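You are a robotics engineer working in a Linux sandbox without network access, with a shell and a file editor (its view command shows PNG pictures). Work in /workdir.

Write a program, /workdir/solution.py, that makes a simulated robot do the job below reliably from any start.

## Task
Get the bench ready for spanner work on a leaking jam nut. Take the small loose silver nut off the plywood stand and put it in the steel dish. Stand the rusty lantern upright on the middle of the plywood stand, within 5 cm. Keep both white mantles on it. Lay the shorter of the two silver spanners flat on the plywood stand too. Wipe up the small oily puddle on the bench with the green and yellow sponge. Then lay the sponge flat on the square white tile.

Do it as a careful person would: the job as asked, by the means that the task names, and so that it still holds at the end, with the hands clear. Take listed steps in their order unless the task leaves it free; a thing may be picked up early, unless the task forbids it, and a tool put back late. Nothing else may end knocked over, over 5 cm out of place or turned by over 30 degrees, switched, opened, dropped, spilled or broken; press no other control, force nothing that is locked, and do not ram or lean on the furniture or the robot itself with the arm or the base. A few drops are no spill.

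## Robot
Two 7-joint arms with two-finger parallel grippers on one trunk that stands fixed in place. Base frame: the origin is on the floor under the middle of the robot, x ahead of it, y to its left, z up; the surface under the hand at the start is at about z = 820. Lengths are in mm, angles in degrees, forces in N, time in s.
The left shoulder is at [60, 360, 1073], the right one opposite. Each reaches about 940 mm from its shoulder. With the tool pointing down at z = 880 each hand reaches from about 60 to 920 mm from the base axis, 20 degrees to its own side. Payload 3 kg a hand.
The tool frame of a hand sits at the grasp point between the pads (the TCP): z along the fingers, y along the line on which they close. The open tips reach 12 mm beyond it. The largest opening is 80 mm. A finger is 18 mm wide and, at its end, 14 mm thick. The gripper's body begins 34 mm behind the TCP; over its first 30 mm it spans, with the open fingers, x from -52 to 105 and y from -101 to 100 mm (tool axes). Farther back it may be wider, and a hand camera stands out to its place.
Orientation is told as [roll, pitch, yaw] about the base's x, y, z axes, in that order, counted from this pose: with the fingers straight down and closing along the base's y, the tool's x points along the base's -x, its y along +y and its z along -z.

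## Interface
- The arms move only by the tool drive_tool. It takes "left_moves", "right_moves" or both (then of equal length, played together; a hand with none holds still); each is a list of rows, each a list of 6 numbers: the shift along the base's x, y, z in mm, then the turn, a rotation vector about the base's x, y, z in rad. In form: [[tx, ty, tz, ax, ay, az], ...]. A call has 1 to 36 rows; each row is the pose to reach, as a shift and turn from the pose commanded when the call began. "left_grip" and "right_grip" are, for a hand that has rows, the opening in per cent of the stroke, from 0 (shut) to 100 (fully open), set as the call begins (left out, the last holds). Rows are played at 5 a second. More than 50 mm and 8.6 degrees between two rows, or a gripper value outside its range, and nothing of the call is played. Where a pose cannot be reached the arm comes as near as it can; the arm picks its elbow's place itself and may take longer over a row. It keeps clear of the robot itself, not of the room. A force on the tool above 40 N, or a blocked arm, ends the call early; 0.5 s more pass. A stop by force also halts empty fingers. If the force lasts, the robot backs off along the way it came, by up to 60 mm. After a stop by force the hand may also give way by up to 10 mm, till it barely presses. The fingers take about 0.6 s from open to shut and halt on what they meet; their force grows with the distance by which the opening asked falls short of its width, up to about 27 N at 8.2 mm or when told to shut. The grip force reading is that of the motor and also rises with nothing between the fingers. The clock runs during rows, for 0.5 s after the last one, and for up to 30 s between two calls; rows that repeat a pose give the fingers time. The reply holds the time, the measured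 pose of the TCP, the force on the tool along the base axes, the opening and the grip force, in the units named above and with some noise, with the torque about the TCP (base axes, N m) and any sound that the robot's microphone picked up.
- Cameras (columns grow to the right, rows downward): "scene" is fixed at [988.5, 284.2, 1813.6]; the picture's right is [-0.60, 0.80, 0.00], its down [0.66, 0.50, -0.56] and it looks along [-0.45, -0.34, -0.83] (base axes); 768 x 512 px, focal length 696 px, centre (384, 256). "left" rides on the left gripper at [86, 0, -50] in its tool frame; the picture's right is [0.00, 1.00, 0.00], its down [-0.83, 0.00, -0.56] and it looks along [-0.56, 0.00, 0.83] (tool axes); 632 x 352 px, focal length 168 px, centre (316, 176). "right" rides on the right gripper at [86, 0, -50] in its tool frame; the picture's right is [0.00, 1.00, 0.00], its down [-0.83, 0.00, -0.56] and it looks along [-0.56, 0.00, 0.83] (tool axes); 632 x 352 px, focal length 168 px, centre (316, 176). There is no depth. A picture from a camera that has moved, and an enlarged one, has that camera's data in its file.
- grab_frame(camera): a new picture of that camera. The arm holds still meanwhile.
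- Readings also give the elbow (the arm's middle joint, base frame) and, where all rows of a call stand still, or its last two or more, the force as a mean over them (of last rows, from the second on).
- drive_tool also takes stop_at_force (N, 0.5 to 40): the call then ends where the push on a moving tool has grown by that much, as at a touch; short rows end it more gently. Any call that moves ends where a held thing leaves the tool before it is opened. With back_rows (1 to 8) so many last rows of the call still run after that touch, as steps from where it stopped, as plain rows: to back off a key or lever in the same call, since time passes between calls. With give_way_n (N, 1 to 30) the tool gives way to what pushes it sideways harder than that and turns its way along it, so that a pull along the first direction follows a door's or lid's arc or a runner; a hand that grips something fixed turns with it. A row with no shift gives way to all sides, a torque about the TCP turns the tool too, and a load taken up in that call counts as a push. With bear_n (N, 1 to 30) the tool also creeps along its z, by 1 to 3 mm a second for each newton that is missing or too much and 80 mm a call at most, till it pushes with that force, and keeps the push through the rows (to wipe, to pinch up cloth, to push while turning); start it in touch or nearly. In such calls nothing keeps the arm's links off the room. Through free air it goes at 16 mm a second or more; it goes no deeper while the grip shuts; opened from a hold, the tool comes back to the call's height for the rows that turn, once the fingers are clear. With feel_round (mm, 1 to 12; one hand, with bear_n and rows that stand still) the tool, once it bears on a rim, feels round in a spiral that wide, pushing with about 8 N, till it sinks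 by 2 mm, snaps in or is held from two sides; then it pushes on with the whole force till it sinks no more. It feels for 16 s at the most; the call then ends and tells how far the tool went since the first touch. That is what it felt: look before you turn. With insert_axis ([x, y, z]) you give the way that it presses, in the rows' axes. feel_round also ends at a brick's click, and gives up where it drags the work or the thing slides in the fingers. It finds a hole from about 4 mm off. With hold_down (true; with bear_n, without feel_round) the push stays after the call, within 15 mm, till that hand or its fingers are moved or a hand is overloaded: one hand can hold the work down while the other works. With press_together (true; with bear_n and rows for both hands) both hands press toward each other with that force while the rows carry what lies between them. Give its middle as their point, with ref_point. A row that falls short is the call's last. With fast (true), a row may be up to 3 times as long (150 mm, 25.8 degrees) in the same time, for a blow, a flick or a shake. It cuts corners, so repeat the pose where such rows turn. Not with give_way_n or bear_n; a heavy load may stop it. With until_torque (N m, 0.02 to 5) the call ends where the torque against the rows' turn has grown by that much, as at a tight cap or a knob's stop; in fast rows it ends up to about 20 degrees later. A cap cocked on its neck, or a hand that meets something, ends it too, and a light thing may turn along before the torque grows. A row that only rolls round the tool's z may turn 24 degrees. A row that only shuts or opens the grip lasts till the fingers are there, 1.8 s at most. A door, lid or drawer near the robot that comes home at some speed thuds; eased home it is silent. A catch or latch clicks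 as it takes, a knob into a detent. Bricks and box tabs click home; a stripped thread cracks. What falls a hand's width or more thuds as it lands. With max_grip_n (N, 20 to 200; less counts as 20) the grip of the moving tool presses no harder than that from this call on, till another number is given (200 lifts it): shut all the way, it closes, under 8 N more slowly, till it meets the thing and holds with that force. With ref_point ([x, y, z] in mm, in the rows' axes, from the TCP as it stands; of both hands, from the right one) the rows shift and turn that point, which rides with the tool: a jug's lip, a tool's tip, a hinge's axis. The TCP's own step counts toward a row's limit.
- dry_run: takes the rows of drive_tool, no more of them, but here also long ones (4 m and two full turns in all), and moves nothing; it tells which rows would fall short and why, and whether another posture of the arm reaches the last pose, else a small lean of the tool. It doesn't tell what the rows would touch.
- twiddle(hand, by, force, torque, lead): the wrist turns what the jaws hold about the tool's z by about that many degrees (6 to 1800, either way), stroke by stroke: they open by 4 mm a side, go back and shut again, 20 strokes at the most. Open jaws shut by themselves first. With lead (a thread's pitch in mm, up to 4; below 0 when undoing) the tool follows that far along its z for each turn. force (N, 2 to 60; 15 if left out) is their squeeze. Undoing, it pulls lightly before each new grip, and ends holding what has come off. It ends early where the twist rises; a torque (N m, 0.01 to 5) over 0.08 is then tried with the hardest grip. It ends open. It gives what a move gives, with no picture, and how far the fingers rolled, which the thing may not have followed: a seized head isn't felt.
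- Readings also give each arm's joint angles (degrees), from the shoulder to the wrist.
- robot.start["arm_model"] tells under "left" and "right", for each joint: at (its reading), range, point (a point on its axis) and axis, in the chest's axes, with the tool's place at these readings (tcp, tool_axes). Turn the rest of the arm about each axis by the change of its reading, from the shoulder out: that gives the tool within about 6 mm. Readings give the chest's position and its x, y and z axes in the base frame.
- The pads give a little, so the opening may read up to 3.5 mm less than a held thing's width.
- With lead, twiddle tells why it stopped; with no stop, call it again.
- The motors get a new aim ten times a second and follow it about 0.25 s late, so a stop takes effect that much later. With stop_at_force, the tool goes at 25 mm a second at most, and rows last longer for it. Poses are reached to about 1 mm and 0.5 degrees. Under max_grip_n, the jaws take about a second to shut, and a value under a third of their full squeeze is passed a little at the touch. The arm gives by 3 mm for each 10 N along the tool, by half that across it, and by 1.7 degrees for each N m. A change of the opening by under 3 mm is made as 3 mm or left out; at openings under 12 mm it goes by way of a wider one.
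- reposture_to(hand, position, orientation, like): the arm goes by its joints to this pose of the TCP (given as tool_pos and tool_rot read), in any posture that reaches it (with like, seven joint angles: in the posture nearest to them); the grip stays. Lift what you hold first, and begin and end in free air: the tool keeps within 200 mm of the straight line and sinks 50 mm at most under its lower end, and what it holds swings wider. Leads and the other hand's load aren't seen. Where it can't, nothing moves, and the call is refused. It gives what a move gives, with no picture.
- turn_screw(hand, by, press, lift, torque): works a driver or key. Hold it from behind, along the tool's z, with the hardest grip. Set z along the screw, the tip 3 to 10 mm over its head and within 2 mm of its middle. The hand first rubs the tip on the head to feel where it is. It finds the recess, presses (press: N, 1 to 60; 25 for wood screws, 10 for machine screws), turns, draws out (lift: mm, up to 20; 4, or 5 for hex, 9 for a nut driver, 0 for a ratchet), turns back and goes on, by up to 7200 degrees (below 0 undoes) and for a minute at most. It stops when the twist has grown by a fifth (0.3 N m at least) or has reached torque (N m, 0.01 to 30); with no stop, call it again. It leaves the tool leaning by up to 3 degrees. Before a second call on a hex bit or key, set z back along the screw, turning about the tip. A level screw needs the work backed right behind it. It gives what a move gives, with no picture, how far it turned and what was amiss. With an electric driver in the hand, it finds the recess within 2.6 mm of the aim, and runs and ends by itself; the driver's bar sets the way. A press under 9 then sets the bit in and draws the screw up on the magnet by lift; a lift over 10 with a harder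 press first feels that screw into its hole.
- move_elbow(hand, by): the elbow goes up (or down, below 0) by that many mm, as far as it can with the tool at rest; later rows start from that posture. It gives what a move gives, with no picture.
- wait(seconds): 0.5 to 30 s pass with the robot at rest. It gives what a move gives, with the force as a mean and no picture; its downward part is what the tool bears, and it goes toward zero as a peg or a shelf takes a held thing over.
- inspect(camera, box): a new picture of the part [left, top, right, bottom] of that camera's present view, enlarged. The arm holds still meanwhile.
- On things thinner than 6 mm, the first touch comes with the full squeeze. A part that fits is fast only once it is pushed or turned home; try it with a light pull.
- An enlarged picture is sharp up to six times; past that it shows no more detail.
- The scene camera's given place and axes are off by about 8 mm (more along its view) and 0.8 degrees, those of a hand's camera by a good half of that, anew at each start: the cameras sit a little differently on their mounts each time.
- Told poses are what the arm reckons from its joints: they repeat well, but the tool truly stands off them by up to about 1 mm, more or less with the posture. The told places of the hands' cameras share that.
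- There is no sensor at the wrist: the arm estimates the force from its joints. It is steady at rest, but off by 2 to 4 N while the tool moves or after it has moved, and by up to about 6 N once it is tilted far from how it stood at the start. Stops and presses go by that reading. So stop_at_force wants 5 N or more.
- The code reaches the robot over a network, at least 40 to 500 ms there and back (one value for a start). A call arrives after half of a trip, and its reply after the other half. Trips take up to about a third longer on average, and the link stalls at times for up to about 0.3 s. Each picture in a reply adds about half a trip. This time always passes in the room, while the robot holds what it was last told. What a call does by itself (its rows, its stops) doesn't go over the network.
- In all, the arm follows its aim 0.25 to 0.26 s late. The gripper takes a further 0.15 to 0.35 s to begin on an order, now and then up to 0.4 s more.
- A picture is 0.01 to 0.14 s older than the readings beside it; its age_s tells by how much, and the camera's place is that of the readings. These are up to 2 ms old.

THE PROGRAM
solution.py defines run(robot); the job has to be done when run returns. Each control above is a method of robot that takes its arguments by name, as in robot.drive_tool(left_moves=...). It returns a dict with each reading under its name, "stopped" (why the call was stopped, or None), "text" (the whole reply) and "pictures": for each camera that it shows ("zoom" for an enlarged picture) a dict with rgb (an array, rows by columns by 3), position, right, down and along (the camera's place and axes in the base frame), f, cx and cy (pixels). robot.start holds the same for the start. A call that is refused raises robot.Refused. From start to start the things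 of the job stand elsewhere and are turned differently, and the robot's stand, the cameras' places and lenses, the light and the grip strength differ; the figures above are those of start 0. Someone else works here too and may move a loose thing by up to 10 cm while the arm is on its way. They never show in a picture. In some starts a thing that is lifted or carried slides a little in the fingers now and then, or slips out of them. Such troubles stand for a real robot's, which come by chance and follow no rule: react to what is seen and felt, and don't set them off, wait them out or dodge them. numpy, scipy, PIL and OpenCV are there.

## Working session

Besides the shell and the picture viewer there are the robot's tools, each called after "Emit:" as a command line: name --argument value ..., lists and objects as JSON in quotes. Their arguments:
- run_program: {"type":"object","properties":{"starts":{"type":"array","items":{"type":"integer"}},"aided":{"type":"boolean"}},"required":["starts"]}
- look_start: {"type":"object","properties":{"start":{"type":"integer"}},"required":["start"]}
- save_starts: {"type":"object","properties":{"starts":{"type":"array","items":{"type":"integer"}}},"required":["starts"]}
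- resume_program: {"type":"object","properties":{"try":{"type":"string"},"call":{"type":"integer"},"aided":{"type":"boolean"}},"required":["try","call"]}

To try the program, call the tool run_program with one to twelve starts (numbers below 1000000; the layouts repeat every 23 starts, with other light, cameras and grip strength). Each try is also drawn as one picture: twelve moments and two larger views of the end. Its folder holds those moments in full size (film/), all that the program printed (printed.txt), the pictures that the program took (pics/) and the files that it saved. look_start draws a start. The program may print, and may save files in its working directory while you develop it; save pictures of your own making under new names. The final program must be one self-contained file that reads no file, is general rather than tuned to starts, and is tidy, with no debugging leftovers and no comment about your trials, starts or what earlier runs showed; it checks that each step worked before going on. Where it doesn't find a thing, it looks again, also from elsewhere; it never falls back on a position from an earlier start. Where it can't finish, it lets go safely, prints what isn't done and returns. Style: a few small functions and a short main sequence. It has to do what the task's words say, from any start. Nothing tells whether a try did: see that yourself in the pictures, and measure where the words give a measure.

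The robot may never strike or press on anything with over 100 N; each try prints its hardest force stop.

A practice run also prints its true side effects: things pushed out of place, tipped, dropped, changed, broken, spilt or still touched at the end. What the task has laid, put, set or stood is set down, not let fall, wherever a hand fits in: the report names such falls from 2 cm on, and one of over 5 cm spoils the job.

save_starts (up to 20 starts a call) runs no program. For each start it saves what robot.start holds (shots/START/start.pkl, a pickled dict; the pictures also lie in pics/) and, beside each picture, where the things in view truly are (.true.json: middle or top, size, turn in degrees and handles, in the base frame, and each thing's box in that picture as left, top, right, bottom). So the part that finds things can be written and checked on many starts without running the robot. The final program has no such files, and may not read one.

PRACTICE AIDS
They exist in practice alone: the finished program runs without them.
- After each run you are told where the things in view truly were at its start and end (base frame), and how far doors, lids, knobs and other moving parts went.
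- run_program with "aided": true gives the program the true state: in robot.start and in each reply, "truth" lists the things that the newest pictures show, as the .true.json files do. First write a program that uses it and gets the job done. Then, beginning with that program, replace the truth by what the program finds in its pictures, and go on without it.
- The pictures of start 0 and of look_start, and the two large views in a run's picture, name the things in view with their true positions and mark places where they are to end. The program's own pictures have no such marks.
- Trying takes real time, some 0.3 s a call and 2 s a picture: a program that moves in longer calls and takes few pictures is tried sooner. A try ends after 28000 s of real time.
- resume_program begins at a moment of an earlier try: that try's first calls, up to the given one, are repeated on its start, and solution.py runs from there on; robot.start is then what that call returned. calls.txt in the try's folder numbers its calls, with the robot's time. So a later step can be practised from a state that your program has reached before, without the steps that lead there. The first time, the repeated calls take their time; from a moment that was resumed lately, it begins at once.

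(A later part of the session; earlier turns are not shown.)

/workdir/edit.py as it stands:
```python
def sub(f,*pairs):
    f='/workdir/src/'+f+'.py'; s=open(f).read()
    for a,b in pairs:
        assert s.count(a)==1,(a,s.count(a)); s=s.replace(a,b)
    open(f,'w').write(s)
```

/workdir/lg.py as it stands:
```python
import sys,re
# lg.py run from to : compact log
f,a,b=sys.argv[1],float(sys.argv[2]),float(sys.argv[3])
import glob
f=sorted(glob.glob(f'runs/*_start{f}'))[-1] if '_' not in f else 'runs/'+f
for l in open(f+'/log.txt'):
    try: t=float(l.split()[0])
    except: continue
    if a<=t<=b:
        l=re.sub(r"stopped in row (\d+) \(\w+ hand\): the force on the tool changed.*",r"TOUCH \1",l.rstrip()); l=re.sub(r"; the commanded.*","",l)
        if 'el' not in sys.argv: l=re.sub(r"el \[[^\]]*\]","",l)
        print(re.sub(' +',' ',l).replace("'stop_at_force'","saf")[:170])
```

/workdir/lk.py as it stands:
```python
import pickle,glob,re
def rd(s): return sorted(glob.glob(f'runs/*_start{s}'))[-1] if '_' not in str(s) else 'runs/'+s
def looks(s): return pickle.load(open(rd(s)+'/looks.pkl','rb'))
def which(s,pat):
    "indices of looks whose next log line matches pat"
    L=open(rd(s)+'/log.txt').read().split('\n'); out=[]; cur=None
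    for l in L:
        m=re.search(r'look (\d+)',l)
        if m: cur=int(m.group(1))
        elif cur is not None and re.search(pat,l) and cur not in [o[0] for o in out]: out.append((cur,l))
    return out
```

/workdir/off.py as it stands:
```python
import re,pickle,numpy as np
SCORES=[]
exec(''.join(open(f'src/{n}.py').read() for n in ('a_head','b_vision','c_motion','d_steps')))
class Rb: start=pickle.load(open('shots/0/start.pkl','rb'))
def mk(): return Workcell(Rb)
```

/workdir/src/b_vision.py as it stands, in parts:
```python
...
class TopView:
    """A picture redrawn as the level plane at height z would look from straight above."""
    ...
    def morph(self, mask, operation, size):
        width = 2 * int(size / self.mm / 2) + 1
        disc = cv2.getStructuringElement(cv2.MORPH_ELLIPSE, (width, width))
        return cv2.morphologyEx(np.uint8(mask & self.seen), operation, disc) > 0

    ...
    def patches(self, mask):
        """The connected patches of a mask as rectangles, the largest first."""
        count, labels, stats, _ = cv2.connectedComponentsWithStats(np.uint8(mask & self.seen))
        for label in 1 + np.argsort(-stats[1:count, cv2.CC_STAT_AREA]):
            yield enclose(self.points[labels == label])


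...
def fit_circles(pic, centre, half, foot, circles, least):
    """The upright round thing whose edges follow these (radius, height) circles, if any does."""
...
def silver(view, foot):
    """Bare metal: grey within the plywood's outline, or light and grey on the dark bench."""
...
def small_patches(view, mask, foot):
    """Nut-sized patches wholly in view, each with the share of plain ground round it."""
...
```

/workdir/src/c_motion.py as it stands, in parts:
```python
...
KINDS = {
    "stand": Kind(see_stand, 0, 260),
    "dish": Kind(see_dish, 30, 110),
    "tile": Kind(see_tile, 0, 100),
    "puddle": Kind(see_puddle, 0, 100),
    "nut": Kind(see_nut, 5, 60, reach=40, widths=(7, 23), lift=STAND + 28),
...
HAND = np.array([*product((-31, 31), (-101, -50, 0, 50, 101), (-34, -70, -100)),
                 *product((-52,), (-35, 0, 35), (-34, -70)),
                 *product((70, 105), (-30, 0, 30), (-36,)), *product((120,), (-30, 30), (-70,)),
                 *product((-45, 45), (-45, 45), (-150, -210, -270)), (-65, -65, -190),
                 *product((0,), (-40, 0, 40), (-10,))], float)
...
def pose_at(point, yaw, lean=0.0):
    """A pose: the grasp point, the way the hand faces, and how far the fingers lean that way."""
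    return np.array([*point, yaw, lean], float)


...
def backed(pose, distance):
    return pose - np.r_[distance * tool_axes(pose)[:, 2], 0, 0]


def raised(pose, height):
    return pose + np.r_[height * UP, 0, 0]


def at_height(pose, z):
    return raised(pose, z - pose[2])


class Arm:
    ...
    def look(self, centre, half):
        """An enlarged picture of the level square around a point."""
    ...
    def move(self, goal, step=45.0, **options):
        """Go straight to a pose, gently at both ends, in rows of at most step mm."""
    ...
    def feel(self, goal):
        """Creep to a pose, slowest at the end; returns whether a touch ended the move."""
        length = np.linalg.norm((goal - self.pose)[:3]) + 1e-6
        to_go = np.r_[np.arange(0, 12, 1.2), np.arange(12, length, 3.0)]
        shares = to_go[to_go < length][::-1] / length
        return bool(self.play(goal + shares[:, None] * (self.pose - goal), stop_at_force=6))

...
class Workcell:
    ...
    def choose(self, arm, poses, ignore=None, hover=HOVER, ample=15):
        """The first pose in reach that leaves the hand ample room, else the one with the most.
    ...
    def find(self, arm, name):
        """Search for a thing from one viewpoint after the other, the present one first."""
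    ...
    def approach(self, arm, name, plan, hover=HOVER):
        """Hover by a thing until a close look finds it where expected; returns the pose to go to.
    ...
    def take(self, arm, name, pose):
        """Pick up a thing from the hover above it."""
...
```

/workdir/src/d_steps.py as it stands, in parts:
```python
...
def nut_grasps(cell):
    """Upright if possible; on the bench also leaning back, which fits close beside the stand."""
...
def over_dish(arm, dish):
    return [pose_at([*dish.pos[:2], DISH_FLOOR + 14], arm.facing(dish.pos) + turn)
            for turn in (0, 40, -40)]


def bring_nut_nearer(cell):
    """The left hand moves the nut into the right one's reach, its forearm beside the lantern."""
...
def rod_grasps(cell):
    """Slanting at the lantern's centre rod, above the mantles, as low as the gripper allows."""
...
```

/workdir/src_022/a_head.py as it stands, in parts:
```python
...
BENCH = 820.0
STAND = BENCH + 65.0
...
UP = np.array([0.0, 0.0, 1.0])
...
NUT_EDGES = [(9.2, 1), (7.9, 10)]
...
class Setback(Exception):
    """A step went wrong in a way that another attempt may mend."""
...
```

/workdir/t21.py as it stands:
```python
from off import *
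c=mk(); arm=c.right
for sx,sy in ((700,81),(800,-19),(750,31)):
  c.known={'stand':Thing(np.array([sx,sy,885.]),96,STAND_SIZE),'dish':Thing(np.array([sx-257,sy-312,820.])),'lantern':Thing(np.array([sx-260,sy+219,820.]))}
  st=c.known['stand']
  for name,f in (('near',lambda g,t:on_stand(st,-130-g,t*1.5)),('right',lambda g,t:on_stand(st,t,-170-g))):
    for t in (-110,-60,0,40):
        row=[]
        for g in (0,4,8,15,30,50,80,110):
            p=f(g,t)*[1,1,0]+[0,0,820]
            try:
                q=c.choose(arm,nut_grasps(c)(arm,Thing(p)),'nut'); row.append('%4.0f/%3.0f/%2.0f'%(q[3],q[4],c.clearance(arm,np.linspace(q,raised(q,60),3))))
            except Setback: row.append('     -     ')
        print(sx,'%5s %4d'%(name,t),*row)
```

```bash
cd /workdir; python lg.py 319 0 45 | cut -c1-150; echo ======; python lg.py 321 0 200 | grep -v -E "see_nut None|look .* 1[0-9][0-9]\.0$" | cut -c1-150 | head -120
```

```text
 1.7 l n2 [498.7 147.8 1252.9 0.0 0.0] op 79.9 gf 0.0 F [-0.3 -0.8 -0.4] 
 2.7 r n2 [493.4 -173.7 1244.1 0.0 0.0] op 79.9 gf 0.1 F [0.4 1.5 -0.8] 
 4.7 r n7 [399.6 -329.6 1299.8 0.0 0.0] op 79.9 gf 0.0 F [1.4 0.8 -1.3] 
 7.5 l n11 [330.1 420.3 1300.7 -9.9 11.9] op 79.9 gf 0.0 F [0.9 -1.6 -0.3] 
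 7.5 look 0 left [540.0 200.0 1063.0] 360
 7.5 see_lantern [499.0 248.0 820.0] yaw 0.0 [] [0.69] 0.2s
 9.6 r n6 [400.0 -149.8 1329.8 0.0 -0.1] op 79.9 gf 0.1 F [-0.6 1.2 -0.5] 
 9.6 look 1 right [450.0 -130.0 850.0] 450
 9.6 see_dish [453.0 -274.0 820.0] yaw 0.0 [] [0.65] 0.2s
 9.6 look 2 right [450.0 -130.0 820.0] 450
 9.6 see_stand None [0.85] 0.4s
 12.1 r n5 [520.6 -110.2 1290.2 -0.1 14.7] op 79.9 gf 0.0 F [-0.5 0.8 -0.7] 
 12.1 look 3 right [760.0 -100.0 820.0] 440
 12.1 see_stand [753.0 26.0 885.0] yaw 96.0 [340.0 260.0] [0.96] 0.3s
 12.1 look 4 right [753.0 26.0 890.0] 210
 12.1 see_nut [769.2 127.5 885.0] yaw 0.0 [] [0.51] 0.1s
 12.1 choose 3 [453.0 -274.0 848.0 12.3 0.0] room 38
 12.1 choose 21 [767.2 126.2 897.6 34.5 20.0] room 10
 15.9 r n13 [727.3 98.6 1029.3 34.6 20.3] op 79.9 gf 0.0 F [-0.1 1.2 0.2] 
 15.9 look 5 right [769.2 127.5 890.0] 60
 15.9 see_nut [767.3 133.5 885.0] yaw 0.0 [] [0.55] 0.1s
 15.9 SETBACK no pose in reach leaves the hand room
 15.9 choose 3 [453.0 -274.0 848.0 12.3 0.0] room 38
 19.9 r n16 [453.3 -273.8 987.9 12.5 0.2] op 79.9 gf 0.0 F [0.4 0.2 -0.6] 
 19.9 look 6 right [453.0 -274.0 850.0] 110
 19.9 see_dish [448.9 -268.1 820.0] yaw 0.0 [] [0.77] 0.2s
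 19.9 choose 3 [448.9 -268.1 848.0 13.3 0.0] room 38
 20.9 r n1 [448.3 -268.0 987.6 13.0 0.2] op 79.9 gf 0.0 F [0.3 1.4 -0.5] 
 20.9 look 7 right [448.9 -268.1 848.0] 70
 20.9 nut_is_in_dish False [0.77] 12.0s
 24.1 r n12 [400.3 -150.0 1330.8 0.2 -0.2] op 79.9 gf 0.1 F [-0.2 0.2 -0.6] 
 24.1 look 8 right [753.0 26.0 890.0] 210
 24.1 see_nut [768.3 127.7 885.0] yaw 0.0 [] [0.56] 0.1s
 24.1 choose 3 [448.9 -268.1 848.0 13.3 0.0] room 38
 24.1 choose 21 [766.3 126.4 897.6 34.6 20.0] room 10
 28.2 r n17 [726.9 99.2 1028.4 34.2 19.6] op 79.9 gf 0.0 F [0.3 1.1 -0.9] 
 28.2 look 9 right [768.3 127.7 890.0] 60
 28.2 see_nut [767.4 133.0 885.0] yaw 0.0 [] [0.56] 0.1s
 28.2 SETBACK no pose in reach leaves the hand room
 28.2 choose 3 [448.9 -268.1 848.0 13.3 0.0] room 38
 32.2 r n16 [448.6 -268.6 988.0 13.8 0.4] op 79.9 gf 0.1 F [-0.4 0.3 0.0] 
 32.2 look 10 right [448.9 -268.1 850.0] 110
 32.2 see_dish [449.5 -267.8 820.0] yaw 0.0 [] [0.76] 0.2s
 32.2 choose 3 [449.5 -267.8 848.0 13.3 0.0] room 38
 32.2 look 11 right [449.5 -267.8 848.0] 70
 32.2 nut_is_in_dish False [0.76] 9.9s
 35.6 r n12 [400.3 -149.8 1330.2 -0.1 -0.0] op 79.9 gf 0.1 F [0.4 -0.6 -1.2] 
 35.6 look 12 right [753.0 26.0 890.0] 210
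 35.6 see_nut [768.6 127.8 885.0] yaw 0.0 [] [0.55] 0.1s
 35.6 choose 3 [449.5 -267.8 848.0 13.3 0.0] room 38
 35.6 choose 21 [766.6 126.5 897.6 34.5 20.0] room 10
 39.9 r n17 [727.1 99.8 1028.5 34.6 19.7] op 79.9 gf 0.1 F [0.1 0.8 -0.1] 
 39.9 look 13 right [768.6 127.8 890.0] 60
 39.9 see_nut [767.5 133.4 885.0] yaw 0.0 [] [0.57] 0.1s
 39.9 SETBACK no pose in reach leaves the hand room
 39.9 choose 3 [449.5 -267.8 848.0 13.3 0.0] room 38
 43.9 r n16 [449.8 -267.9 988.7 13.1 0.4] op 79.9 gf 0.1 F [0.8 0.7 1.6] 
 43.9 look 14 right [449.5 -267.8 850.0] 110
 43.9 see_dish [448.9 -268.1 820.0] yaw 0.0 [] [0.78] 0.1s
 43.9 choose 3 [448.9 -268.1 848.0 13.3 0.0] room 38
 43.9 look 15 right [448.9 -268.1 848.0] 70
 43.9 nut_is_in_dish False [0.78] 10.8s
======
 1.8 l n2 [455.9 165.0 1296.5 0.0 0.1] op 80.0 gf 0.0 F [-0.8 1.9 -0.2] 
 2.8 r n2 [425.2 -289.9 1329.1 0.1 0.0] op 80.0 gf 0.0 F [-0.5 -0.1 -1.1] 
 3.8 r n2 [400.9 -329.4 1300.4 0.1 0.1] op 80.0 gf 0.1 F [-0.3 0.6 0.8] 
 6.4 l n10 [330.2 420.4 1299.6 -10.2 11.7] op 80.0 gf 0.0 F [0.0 1.0 -0.2] 
 6.4 look 0 left [540.0 200.0 1063.0] 360
 6.4 see_lantern [450.7 200.7 820.0] yaw 0.0 [] [0.72] 0.2s
 8.4 r n6 [399.2 -150.5 1329.2 -0.1 -0.0] op 80.0 gf 0.0 F [-0.6 -1.2 -0.2] 
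 8.4 look 1 right [450.0 -130.0 850.0] 450
 8.4 see_dish [436.7 -439.3 820.0] yaw 0.0 [] [0.59] 0.2s
 8.4 look 2 right [450.0 -130.0 820.0] 450
 8.4 see_stand [698.0 -17.0 885.0] yaw 96.0 [340.0 260.0] [0.97] 0.4s
 8.4 look 3 right [698.0 -17.0 890.0] 210
 8.4 see_nut [786.3 55.1 885.0] yaw 0.0 [] [0.55] 0.1s
 8.4 choose 3 [436.7 -439.3 848.0 -11.9 0.0] room 38
 8.4 choose 21 [784.2 54.0 897.6 29.8 20.0] room 10
 13.4 r n17 [743.8 29.8 1029.3 29.6 19.9] op 80.0 gf 0.0 F [-1.6 -1.6 1.8] 
 13.4 look 4 right [786.3 55.1 890.0] 60
 13.4 see_nut [787.8 53.2 885.0] yaw 0.0 [] [0.61] 0.1s
 13.4 choose 21 [785.7 52.0 897.6 29.6 20.0] room 10
 14.9 r n1 {'right_grip': 50.000000000000014} [743.5 30.1 1029.6 29.6 19.9] op 40.0 gf 0.0 F [-1.8 -1.5 1.6] 
 16.9 r n7 [784.6 52.1 937.6 29.7 19.9] op 40.0 gf 0.0 F [-1.9 -1.2 0.4] 
 21.6 r n22 {saf: 6} [786.1 51.6 900.0 29.6 20.0] op 40.0 gf 0.1 F [-0.5 -0.2 1.9] TOUCH 20
 22.3 r n1 [786.1 51.6 900.9 29.6 20.0] op 40.0 gf 0.1 F [-0.1 -0.5 1.0] 
 23.5 r n1 {'right_grip': 0.0} [786.1 51.6 900.9 29.6 20.0] op 0.0 gf 18.0 F [-0.1 -0.5 1.0] 
 23.5 SETBACK the fingers missed the nut
 24.8 r n1 {'right_grip': 50.0} [786.1 51.6 900.9 29.6 20.0] op 40.0 gf 0.1 F [-0.2 -0.5 0.8] 
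 26.8 r n7 [753.3 33.4 1004.4 29.6 20.0] op 40.0 gf 0.0 F [-0.9 -1.4 0.1] 
 26.8 choose 3 [436.7 -439.3 848.0 -11.9 0.0] room 38
 31.2 r n19 [436.8 -439.2 988.4 -11.8 -0.0] op 40.0 gf 0.0 F [-0.2 0.6 0.5] 
 31.2 look 5 right [436.7 -439.3 850.0] 110
 31.2 see_dish [436.3 -439.5 820.0] yaw 0.0 [] [0.71] 0.3s
 31.2 choose 3 [436.3 -439.5 848.0 -11.9 0.0] room 38
 31.2 look 6 right [436.3 -439.5 848.0] 70
 31.2 nut_is_in_dish False [0.71] 12.8s
 35.2 r n15 [399.7 -150.3 1330.3 -0.3 0.0] op 40.0 gf 0.1 F [-0.8 -1.1 0.0] 
 35.2 look 7 right [698.0 -17.0 890.0] 210
 35.2 see_nut [740.9 134.5 885.0] yaw 0.0 [] [0.54] 0.2s
 35.2 choose 3 [436.3 -439.5 848.0 -11.9 0.0] room 38
 35.2 choose 21 [739.0 133.1 897.6 36.0 20.0] room 10
 39.4 r n17 [700.1 105.0 1028.8 35.9 20.1] op 40.0 gf 0.0 F [-1.7 -0.6 1.2] 
 39.4 look 8 right [740.9 134.5 890.0] 60
 39.4 see_nut [743.7 132.7 885.0] yaw 0.0 [] [0.53] 0.1s
 39.4 choose 21 [741.8 131.3 897.6 35.8 20.0] room 10
 41.7 r n7 [742.0 131.5 937.0 35.9 20.0] op 40.0 gf 0.0 F [-0.6 -0.9 1.2] 
 46.1 r n21 {saf: 6} [742.3 131.1 900.2 35.9 19.9] op 40.0 gf 0.1 F [-0.7 -1.2 2.6] TOUCH 19
 46.9 r n1 [742.1 131.2 901.0 35.9 20.0] op 40.0 gf 0.1 F [-0.1 0.0 1.5] 
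 48.0 r n1 {'right_grip': 0.0} [742.0 131.5 901.2 35.9 20.0] op 17.1 gf 22.7 F [-0.4 -0.7 0.3] 
 49.0 r n2 [741.9 131.5 913.5 35.9 19.9] op 17.1 gf 23.0 F [-0.6 -0.3 -1.4] 
 54.2 r n36 [566.5 -196.8 912.9 1.5 5.8] op 0.0 gf 18.0 F [0.3 1.3 0.1] stopped in row 25 (right hand): the held thing left the tool
 54.2 SETBACK stopped in row 25 (right hand): the held thing left the tool
 55.4 r n1 {'right_grip': 50.0} [566.7 -196.8 912.7 1.5 5.7] op 40.0 gf 0.2 F [0.1 0.6 0.8] 
 57.4 r n7 [555.6 -197.3 1022.2 1.5 5.7] op 40.0 gf 0.1 F [0.1 -0.2 -1.0] 
 57.4 choose 3 [436.3 -439.5 848.0 -11.9 0.0] room 38
 59.8 r n9 [435.6 -439.2 988.3 -11.9 0.0] op 40.0 gf 0.0 F [0.5 0.6 -1.1] 
 59.8 look 9 right [436.3 -439.5 850.0] 110
 59.8 see_dish [436.3 -439.8 820.0] yaw 0.0 [] [0.72] 0.2s
 59.8 choose 3 [436.3 -439.8 848.0 -12.0 0.0] room 38
 59.8 look 10 right [436.3 -439.8 848.0] 70
 59.8 nut_is_in_dish False [0.72] 8.5s
 63.8 r n15 [400.9 -149.9 1330.2 -0.3 0.3] op 40.0 gf 0.1 F [-1.0 -1.6 -0.8] 
 63.8 look 11 right [698.0 -17.0 890.0] 210
 67.6 r n5 [520.0 -109.6 1289.5 0.1 14.7] op 40.0 gf 0.1 F [-2.8 -0.9 2.1] 
 67.6 look 18 right [698.0 -17.0 890.0] 210
 72.5 r n9 [419.6 -331.0 1230.3 25.3 5.3] op 40.0 gf 0.1 F [0.2 0.1 0.1] 
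 72.5 look 25 right [698.0 -17.0 890.0] 210
 72.5 see_nut [618.6 -212.6 820.0] yaw 0.0 [] [0.21 0.23 0.2 0.55] 0.2s
 72.5 choose 3 [436.3 -439.8 848.0 -12.0 0.0] room 38
 72.5 choose 136 [617.8 -217.8 833.3 -99.0 -36.0] room 10
 81.3 r n30 [605.4 -298.6 946.5 -99.0 -36.1] op 40.0 gf 0.0 F [-2.8 -1.1 0.6] 
 81.3 look 31 right [618.6 -212.6 825.0] 60
 81.3 see_nut [618.0 -212.3 820.0] yaw 0.0 [] [0.66] 0.1s
 81.3 choose 136 [617.2 -217.6 833.3 -99.0 -36.0] room 10
 83.5 r n7 [617.0 -220.5 874.3 -98.8 -36.4] op 40.3 gf 1.0 F [-4.4 -6.8 4.5] 
 84.7 r n22 {saf: 6} [617.7 -220.6 872.7 -98.6 -36.4] op 40.0 gf 0.0 F [-0.5 -0.9 -0.9] TOUCH 3
 89.0 r n21 {saf: 6} [617.5 -218.7 835.5 -98.7 -36.4] op 40.0 gf 0.0 F [-0.6 -1.0 0.6] TOUCH 18
 89.7 r n1 [617.0 -217.8 836.7 -99.1 -36.2] op 40.0 gf 0.0 F [-0.1 -1.1 -0.5] 
 90.9 r n1 {'right_grip': 0.0} [617.2 -218.1 837.3 -99.1 -36.2] op 0.0 gf 17.8 F [0.7 -0.7 1.7] 
 90.9 SETBACK the fingers missed the nut
 92.2 r n1 {'right_grip': 50.0} [617.3 -218.0 836.6 -99.1 -36.2] op 40.0 gf 0.1 F [-0.2 -1.0 1.3] 
 94.2 r n7 [607.1 -282.7 925.9 -99.1 -35.9] op 40.0 gf 0.0 F [-1.5 -0.3 -1.0] 
 94.2 choose 3 [436.3 -439.8 848.0 -12.0 0.0] room 38
 99.3 r n22 [436.3 -439.4 988.2 -11.7 -0.1] op 40.0 gf 0.1 F [-0.3 0.2 -0.7] 
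 99.3 look 32 right [436.3 -439.8 850.0] 110
 99.3 see_dish [436.0 -439.8 820.0] yaw 0.0 [] [0.72] 0.2s
 99.3 choose 3 [436.0 -439.8 848.0 -12.0 0.0] room 38
 99.3 look 33 right [436.0 -439.8 848.0] 70
 99.3 nut_is_in_dish False [0.72] 15.2s
 103.3 r n15 [400.1 -150.2 1329.8 -0.1 -0.3] op 40.0 gf 0.1 F [-0.5 -1.2 0.3] 
 103.3 look 34 right [698.0 -17.0 890.0] 210
 106.6 r n5 [519.9 -109.3 1290.2 -0.3 15.2] op 40.0 gf 0.1 F [-1.4 -1.3 1.2] 
 106.6 look 41 right [698.0 -17.0 890.0] 210
 111.1 r n9 [419.7 -330.2 1229.2 25.1 5.2] op 40.0 gf 0.0 F [-0.6 -0.5 0.6] 
 111.1 look 48 right [698.0 -17.0 890.0] 210
 111.1 see_nut [615.0 -197.8 820.0] yaw 0.0 [] [0.53] 0.1s
 111.1 choose 3 [436.0 -439.8 848.0 -12.0 0.0] room 38
 111.1 choose 136 [614.2 -203.0 833.3 -99.0 -36.0] room 1
 118.1 r n30 [601.7 -284.7 947.3 -98.6 -36.1] op 40.0 gf 0.1 F [-2.0 -1.0 0.9] 
 118.1 look 49 right [615.0 -197.8 825.0] 60
 118.1 look 50 right [615.0 -197.8 825.0] 180
 124.1 r n25 [519.7 -109.7 1289.3 -0.3 15.1] op 40.0 gf 0.1 F [-0.9 -0.5 0.0] 
 124.1 look 51 right [698.0 -17.0 890.0] 210
 128.7 r n9 [420.2 -329.8 1230.7 25.2 4.9] op 40.0 gf 0.0 F [0.6 1.0 0.7] 
 128.7 look 58 right [698.0 -17.0 890.0] 210
 128.7 see_nut [614.6 -198.0 820.0] yaw 0.0 [] [0.57] 0.1s
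 128.7 choose 136 [613.8 -203.2 833.3 -99.0 -36.0] room 2
 135.7 r n30 [600.5 -284.8 945.8 -99.2 -36.2] op 40.0 gf 0.2 F [-1.3 -1.2 0.3] 
 135.7 look 59 right [614.6 -198.0 825.0] 60
 135.7 look 60 right [614.6 -198.0 825.0] 180
 142.8 r n30 [420.3 -329.8 1230.4 25.0 5.1] op 40.0 gf 0.1 F [-0.9 -0.8 0.1] 
 142.8 look 61 right [698.0 -17.0 890.0] 210
 142.8 see_nut [614.0 -197.9 820.0] yaw 0.0 [] [0.57] 0.1s
 142.8 choose 136 [613.2 -203.1 833.3 -99.0 -36.0] room 1
 149.7 r n30 [600.7 -284.3 946.8 -98.9 -36.0] op 40.0 gf 0.0 F [-2.4 -1.3 0.1] 
 149.7 look 62 right [614.0 -197.9 825.0] 60
 149.7 see_nut [614.7 -196.3 820.0] yaw 0.0 [] [0.65] 0.1s
 149.7 choose 136 [613.9 -201.5 833.3 -99.0 -36.0] room -0
 152.2 r n8 [613.6 -205.8 875.0 -99.1 -36.0] op 40.3 gf 0.6 F [-3.6 -10.3 6.5] 
 152.9 r n22 {saf: 6} [613.9 -204.6 874.1 -99.0 -36.0] op 40.0 gf 0.0 F [-0.6 -2.6 -1.5] TOUCH 1
 157.4 r n22 {saf: 6} [614.8 -202.7 835.5 -98.9 -36.0] op 40.0 gf 0.0 F [-1.5 -1.5 1.3] TOUCH 19
 158.2 r n1 [614.7 -202.6 837.0 -98.9 -36.0] op 40.0 gf 0.1 F [-1.3 -1.1 -0.1] 
```

```bash
cd /workdir && python - <<'E'
from lk import *
from off import *
from PIL import Image
P=looks('031_start321')
ims=[Image.fromarray(P[i][0]['rgb']).resize((474,264)) for i in (31,49,50,62)]
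W=Image.new('RGB',(948,528))
for k,im in enumerate(ims): W.paste(im,(474*(k%2),264*(k//2)))
W.save('v.png')
for i in (31,49,59,62):
    pic,c,h=P[i]; v=TopView(pic,c,h,BENCH+5)
    m=v.morph(silver(v,BENCH),cv2.MORPH_CLOSE,8)
    print(i,[(p.pos.round(),np.round(p.size),round(pl,2)) for p,pl in small_patches(v,m,BENCH)],[(p.pos.round(),np.round(p.size)) for p in v.patches(m)][:3])
E
```

```text
31 [(array([ 617., -212.,  825.]), array([18., 14.]), np.float64(0.68))] [(array([ 617., -212.,  825.]), array([18., 14.])), (array([ 611., -271.,  825.]), array([4., 2.])), (array([ 643., -223.,  825.]), array([3., 3.]))]
49 [(array([ 614., -197.,  825.]), array([18., 13.]), np.float64(0.5))] [(array([ 614., -197.,  825.]), array([18., 13.])), (array([ 643., -223.,  825.]), array([3., 3.])), (array([ 579., -245.,  825.]), array([1., 0.]))]
59 [(array([ 614., -197.,  825.]), array([18., 13.]), np.float64(0.49))] [(array([ 614., -197.,  825.]), array([18., 13.])), (array([ 643., -223.,  825.]), array([3., 2.])), (array([ 579., -245.,  825.]), array([0., 0.]))]
62 [(array([ 614., -197.,  825.]), array([16., 14.]), np.float64(0.51))] [(array([ 614., -197.,  825.]), array([16., 14.])), (array([ 643., -223.,  825.]), array([3., 3.])), (array([ 579., -245.,  825.]), array([0., 0.]))]
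```

View /workdir/v.png

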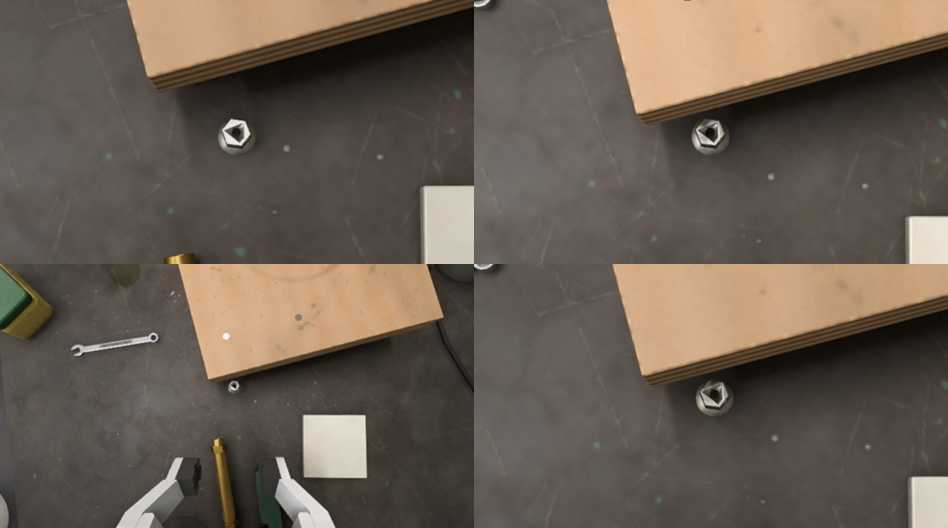

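```bash
cd /workdir && cp -r src src_031 && python - <<'E'
from edit import sub
sub('b_vision',('''            least = 0.33 if foot == STAND or plain > 0.7 else 0.43
            nut = fit_circles(pic, patch.pos, 25, foot, NUT_EDGES, least)
            if nut and plain > (0.3 if foot == STAND else 0.5):
                return nut
''','''            # On the bench, the busier its surroundings, the more like a nut it has to look.
            least = 0.33 if foot == STAND else np.interp(plain, (0.3, 0.55, 0.72), (0.58, 0.43, 0.33))
            nut = fit_circles(pic, patch.pos, 25, foot, NUT_EDGES, least)
            if nut and plain > 0.3:
                return nut
'''))
sub('a_head',('''    """A step went wrong in a way that another attempt may mend."""
''','''    """A step went wrong in a way that another attempt may mend."""


class OutOfReach(Setback):
    """No pose of that arm will do."""
'''))
sub('c_motion',('''        """Come straight down till something bears, which must be less than slack above pose."""
        stops = [np.inf] * 2
        while self.feel(raised(pose, -5)) and self.pose[2] > pose[2] + 3:
''','''        """Come down through pose till something bears, which must be less than slack above it."""
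        way = (pose - self.pose)[:3]
        beyond, stops = pose + np.r_[5 * way / np.linalg.norm(way), 0, 0], [np.inf] * 2
        while self.feel(beyond) and self.pose[2] > pose[2] + 3:
'''),
('np.linspace(pose, raised(pose, 60), 3), HAND, ignore)','np.linspace(pose, backed(pose, 60), 3), HAND, ignore)'),
('raise Setback("no pose in reach leaves the hand room")','raise OutOfReach("no pose in reach leaves the hand room")'),
('mover.move(pose, step=22 if mover.held else 48)','mover.move(pose)'),
('''        """Pick up a thing from the hover above it."""''','''        """Pick up a thing from the hover above it, going in and out along the fingers."""'''),
('arm.move(raised(pose, 40), step=25)\n        if name','arm.move(backed(pose, 40), step=25)\n        if name'),
('''        arm.move(at_height(arm.pose, KINDS[name].lift), step=15)
''','''        arm.move(backed(arm.pose, (arm.pose[2] - KINDS[name].lift) / arm.axes[2, 2]), step=15)
'''))
sub('d_steps',('''        return [backed(pose_at(nut.pos + 6 * UP, yaw, lean), 9 if lean < 0 else 7)
                for lean, yaw in ways]
''','''        return [pose_at(nut.pos + 13 * UP, yaw, lean) for lean, yaw in ways]
'''),
('''    if not any(map(arm.reaches, nut_grasps(cell)(arm, cell.find(arm, "nut")))):
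        bring_nut_nearer(cell)
    goal = cell.choose(arm, over_dish(arm, cell.known["dish"]), "dish")
    cell.take(arm, "nut", cell.approach(arm, "nut", nut_grasps(cell)))
''','''    goal = cell.choose(arm, over_dish(arm, cell.known["dish"]), "dish")
    cell.find(arm, "nut")
    try:
        grasp = cell.approach(arm, "nut", nut_grasps(cell))
    except OutOfReach:
        if cell.known["nut"].pos[2] == BENCH:
            raise
        bring_nut_nearer(cell)
        grasp = cell.approach(arm, "nut", nut_grasps(cell))
    cell.take(arm, "nut", grasp)
'''),
('''    arm = cell.left
    pose = cell.approach(arm, "lantern", rod_grasps(cell))
    foot, spot''','''    arm = cell.left
    if cell.known["lantern"].pos[2] == BENCH:
        cell.find(cell.right, "stand")
    pose = cell.approach(arm, "lantern", rod_grasps(cell))
    foot, spot'''))
sub('z_dev',('np.linspace(p, raised(p, 60), 3)','np.linspace(p, backed(p, 60), 3)'))
E
sed -i 's/np.linspace(q,raised(q,60),3)/np.linspace(q,backed(q,60),3)/' t21.py; python t21.py | head -16; cat t18.py | head -40
```

```text
700  near -110  216/-36/-4  216/-36/-0  216/-36/ 4  201/-36/10  201/-36/10  201/-24/ 8   30/  0/ 7    6/-24/15
700  near  -60      -       186/-36/-1  186/-36/ 3  186/-36/10  186/-36/10    6/ 20/11   17/  0/22   38/  0/23
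700  near    0      -       186/-36/-1  186/-36/ 3  186/-36/10  186/-36/10    2/ 20/11   24/  0/19   46/  0/21
700  near   40      -       186/-36/-4  186/-36/-4    6/ 20/-4  201/-36/-1   21/ 20/ 4  216/-36/ 9   50/  0/17
700 right -110      -       -99/-36/-1  -99/-36/ 3  -99/-36/10  -99/-24/ 9  -69/-36/10   58/  0/17   55/  0/19
700 right  -60      -       -84/-36/-1  -84/-36/ 3  -84/-36/10  -99/-36/10   96/ 20/11   87/  0/23   54/  0/20
700 right    0      -       -84/-36/-1  -84/-36/ 3  -84/-36/10  -84/-36/10   96/ 20/11   86/  0/23   54/  0/19
700 right   40      -       -84/-36/-1  -84/-36/ 3  -84/-36/10  -84/-36/10   96/ 20/11   86/  0/23   53/  0/19
800  near -110  -99/-36/-1  -99/-36/ 3  -99/-36/ 3  201/-36/10  201/-36/10  201/-24/ 8   36/  0/ 7    6/-24/15
800  near  -60      -       186/-36/-1  186/-36/ 3  186/-36/10  186/-36/10    2/ 20/11   23/  0/20   24/  0/23
800  near    0      -       186/-36/-1  186/-36/ 3  186/-36/10  186/-36/10    6/ 20/11   11/  0/23   32/  0/23
800  near   40      -       186/-36/-4  186/-36/-4    6/ 20/-4  201/-36/-1   21/ 20/ 4  216/-36/ 9   57/ 10/16
800 right -110      -       -99/-36/-1  -99/-36/ 3  -99/-36/10  -99/-24/ 9  -69/-36/10   66/  0/17  -39/  0/17
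800 right  -60      -       -84/-36/-1  -84/-36/ 3  -84/-36/10  -99/-36/10   96/ 20/11   77/  0/18   75/  0/23
800 right    0      -       -84/-36/-1  -84/-36/ 3  -84/-36/10  -84/-36/10   96/ 20/11   77/  0/18   75/  0/23
800 right   40      -           -           -           -       -99/-36/-1  -99/-36/10 -114/-24/17   45/ 10/16
from off import *
from lk import looks, which
import glob,os,sys
from multiprocessing import Pool
def job(d):
    s=d[5:]; out=[]; n=0
    if not os.path.exists(d+'/looks.pkl') or not os.path.getsize(d+'/looks.pkl'): return 0,[]
    L=looks(s)
    for i,l in which(s,'see_nut'):
        p,c,h=L[i]
        if 'axes' not in p: continue
        r=see_nut(p,c-5*UP,h); n+=1
        m=re.search(r'see_nut \[([-\d.]+) ([-\d.]+) ([-\d.]+)\]',l); old=np.array(list(map(float,m.groups()))) if m else None
        if (old is None)!=(r is None) or (r is not None and np.linalg.norm(old-r.pos)>2): out.append((s,i,h,old,None if r is None else r.pos.round()))
    return n,out
if __name__=='__main__':
    R=Pool(4).map(job,[d for d in sorted(glob.glob('runs/0*')) if '009'<=d[5:8]<='020'])
    print(sum(n for n,_ in R))
    for n,o in R:
        for x in o: print(*x)
```

```bash
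cd /workdir && ls && wc -l src/* && cat build.py && cat src/a_head.py
```

```text
base.py
build.py
cal.py
edit.py
expo.npy
fallen_all.pkl
kin.py
lg.py
lk.py
m.png
mont.py
o1.txt
o2.txt
off.py
pics
rows.pkl
runs
shots
solution.py
solution_dev_009.py
spyaw.json
src
src_009
src_022
src_031
start0
t1.py
t10.py
t11.py
t12.py
t13.py
t14.py
t15.py
t16.py
t17.py
t18.py
t19.py
t2.py
t20.py
t21.py
t22.py
t3.py
t4.py
t5.py
t6.py
t7.py
t8.py
t9.py
tab.py
util.py
v.png
view
vt.py
   69 src/a_head.py
  269 src/b_vision.py
  352 src/c_motion.py
  268 src/d_steps.py
   53 src/z_collect.py
   42 src/z_dev.py
   29 src/z_drop.py
 1082 total
import sys,re
src=''.join(open(f'src/{n}.py').read() for n in ('a_head','b_vision','c_motion','d_steps'))
if 'final' in sys.argv: src=re.sub(r' *SCORES\.append\(.*\)\n','',src)
else: src+=open('src/z_dev.py').read()
open('solution.py','w').write(src); compile(src,'solution.py','exec'); print(src.count('\n'),'lines')
"""Get the bench ready for spanner work.

The nut goes into the dish, the lantern and the short spanner onto the plywood stand; the puddle
is wiped up and the sponge laid on the tile. Things are found by size and colour in top views
made from the hand cameras' pictures. Lengths are in mm, angles in degrees, in the base frame.
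"""
from collections import namedtuple
from contextlib import suppress
from itertools import product

import cv2
import numpy as np
from scipy.ndimage import map_coordinates
from scipy.spatial.transform import Rotation

BENCH = 820.0
STAND = BENCH + 65.0
DISH_FLOOR = BENCH + 14.0
TILE_TOP = BENCH + 6.0
STAND_SIZE = (340.0, 260.0)
BACK_CLUTTER = BENCH + 220.0      # how high the things behind the stand reach
ROBOT_FRONT = 250.0               # all that is nearer belongs to the robot
GRIP_BACK = 28.0                  # the spanner is held this far behind its middle
ROD_TOP = 334.0                   # the lantern's centre rod, above its foot
CARRY = STAND + 45.0              # the hand's height while it carries small things
LANTERN_WAY = STAND + 340.0       # and while it carries the lantern
RING_TOP = 243.0                  # the flat ring of its cage, above its foot
UP = np.array([0.0, 0.0, 1.0])

# The circles by which round things are known: radius, and height above the foot.
NUT_EDGES = [(9.2, 1), (7.9, 10)]
DISH_EDGES = [(74.5, 42), (62.5, 14)]
RING_EDGES = [(57.5, RING_TOP), (71.5, RING_TOP)]

# pos: the middle of a thing's foot; yaw: the way of its long side; size: length and width.
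Thing = namedtuple("Thing", "pos yaw size", defaults=(0.0, None))


class Setback(Exception):
    """A step went wrong in a way that another attempt may mend."""


class OutOfReach(Setback):
    """No pose of that arm will do."""


def heading(yaw):
    return np.array([np.cos(np.radians(yaw)), np.sin(np.radians(yaw)), 0.0])


def bearing(vector):
    return np.degrees(np.arctan2(vector[1], vector[0]))


def nearest_turn(yaw, wish, period=180.0):
    """Of the angles yaw + k * period, the one nearest to wish."""
    return wish + (yaw - wish + period / 2) % period - period / 2


def apart(a, b):
    return float(np.hypot(*(a[:2] - b[:2])))


def outside(box, points):
    """How far points lie outside a thing's rectangle in plan (below 0: inside)."""
    axes = np.array([heading(box.yaw), heading(box.yaw + 90)])
    return (np.abs((points - box.pos) @ axes.T) - np.array(box.size) / 2).max(-1)
```

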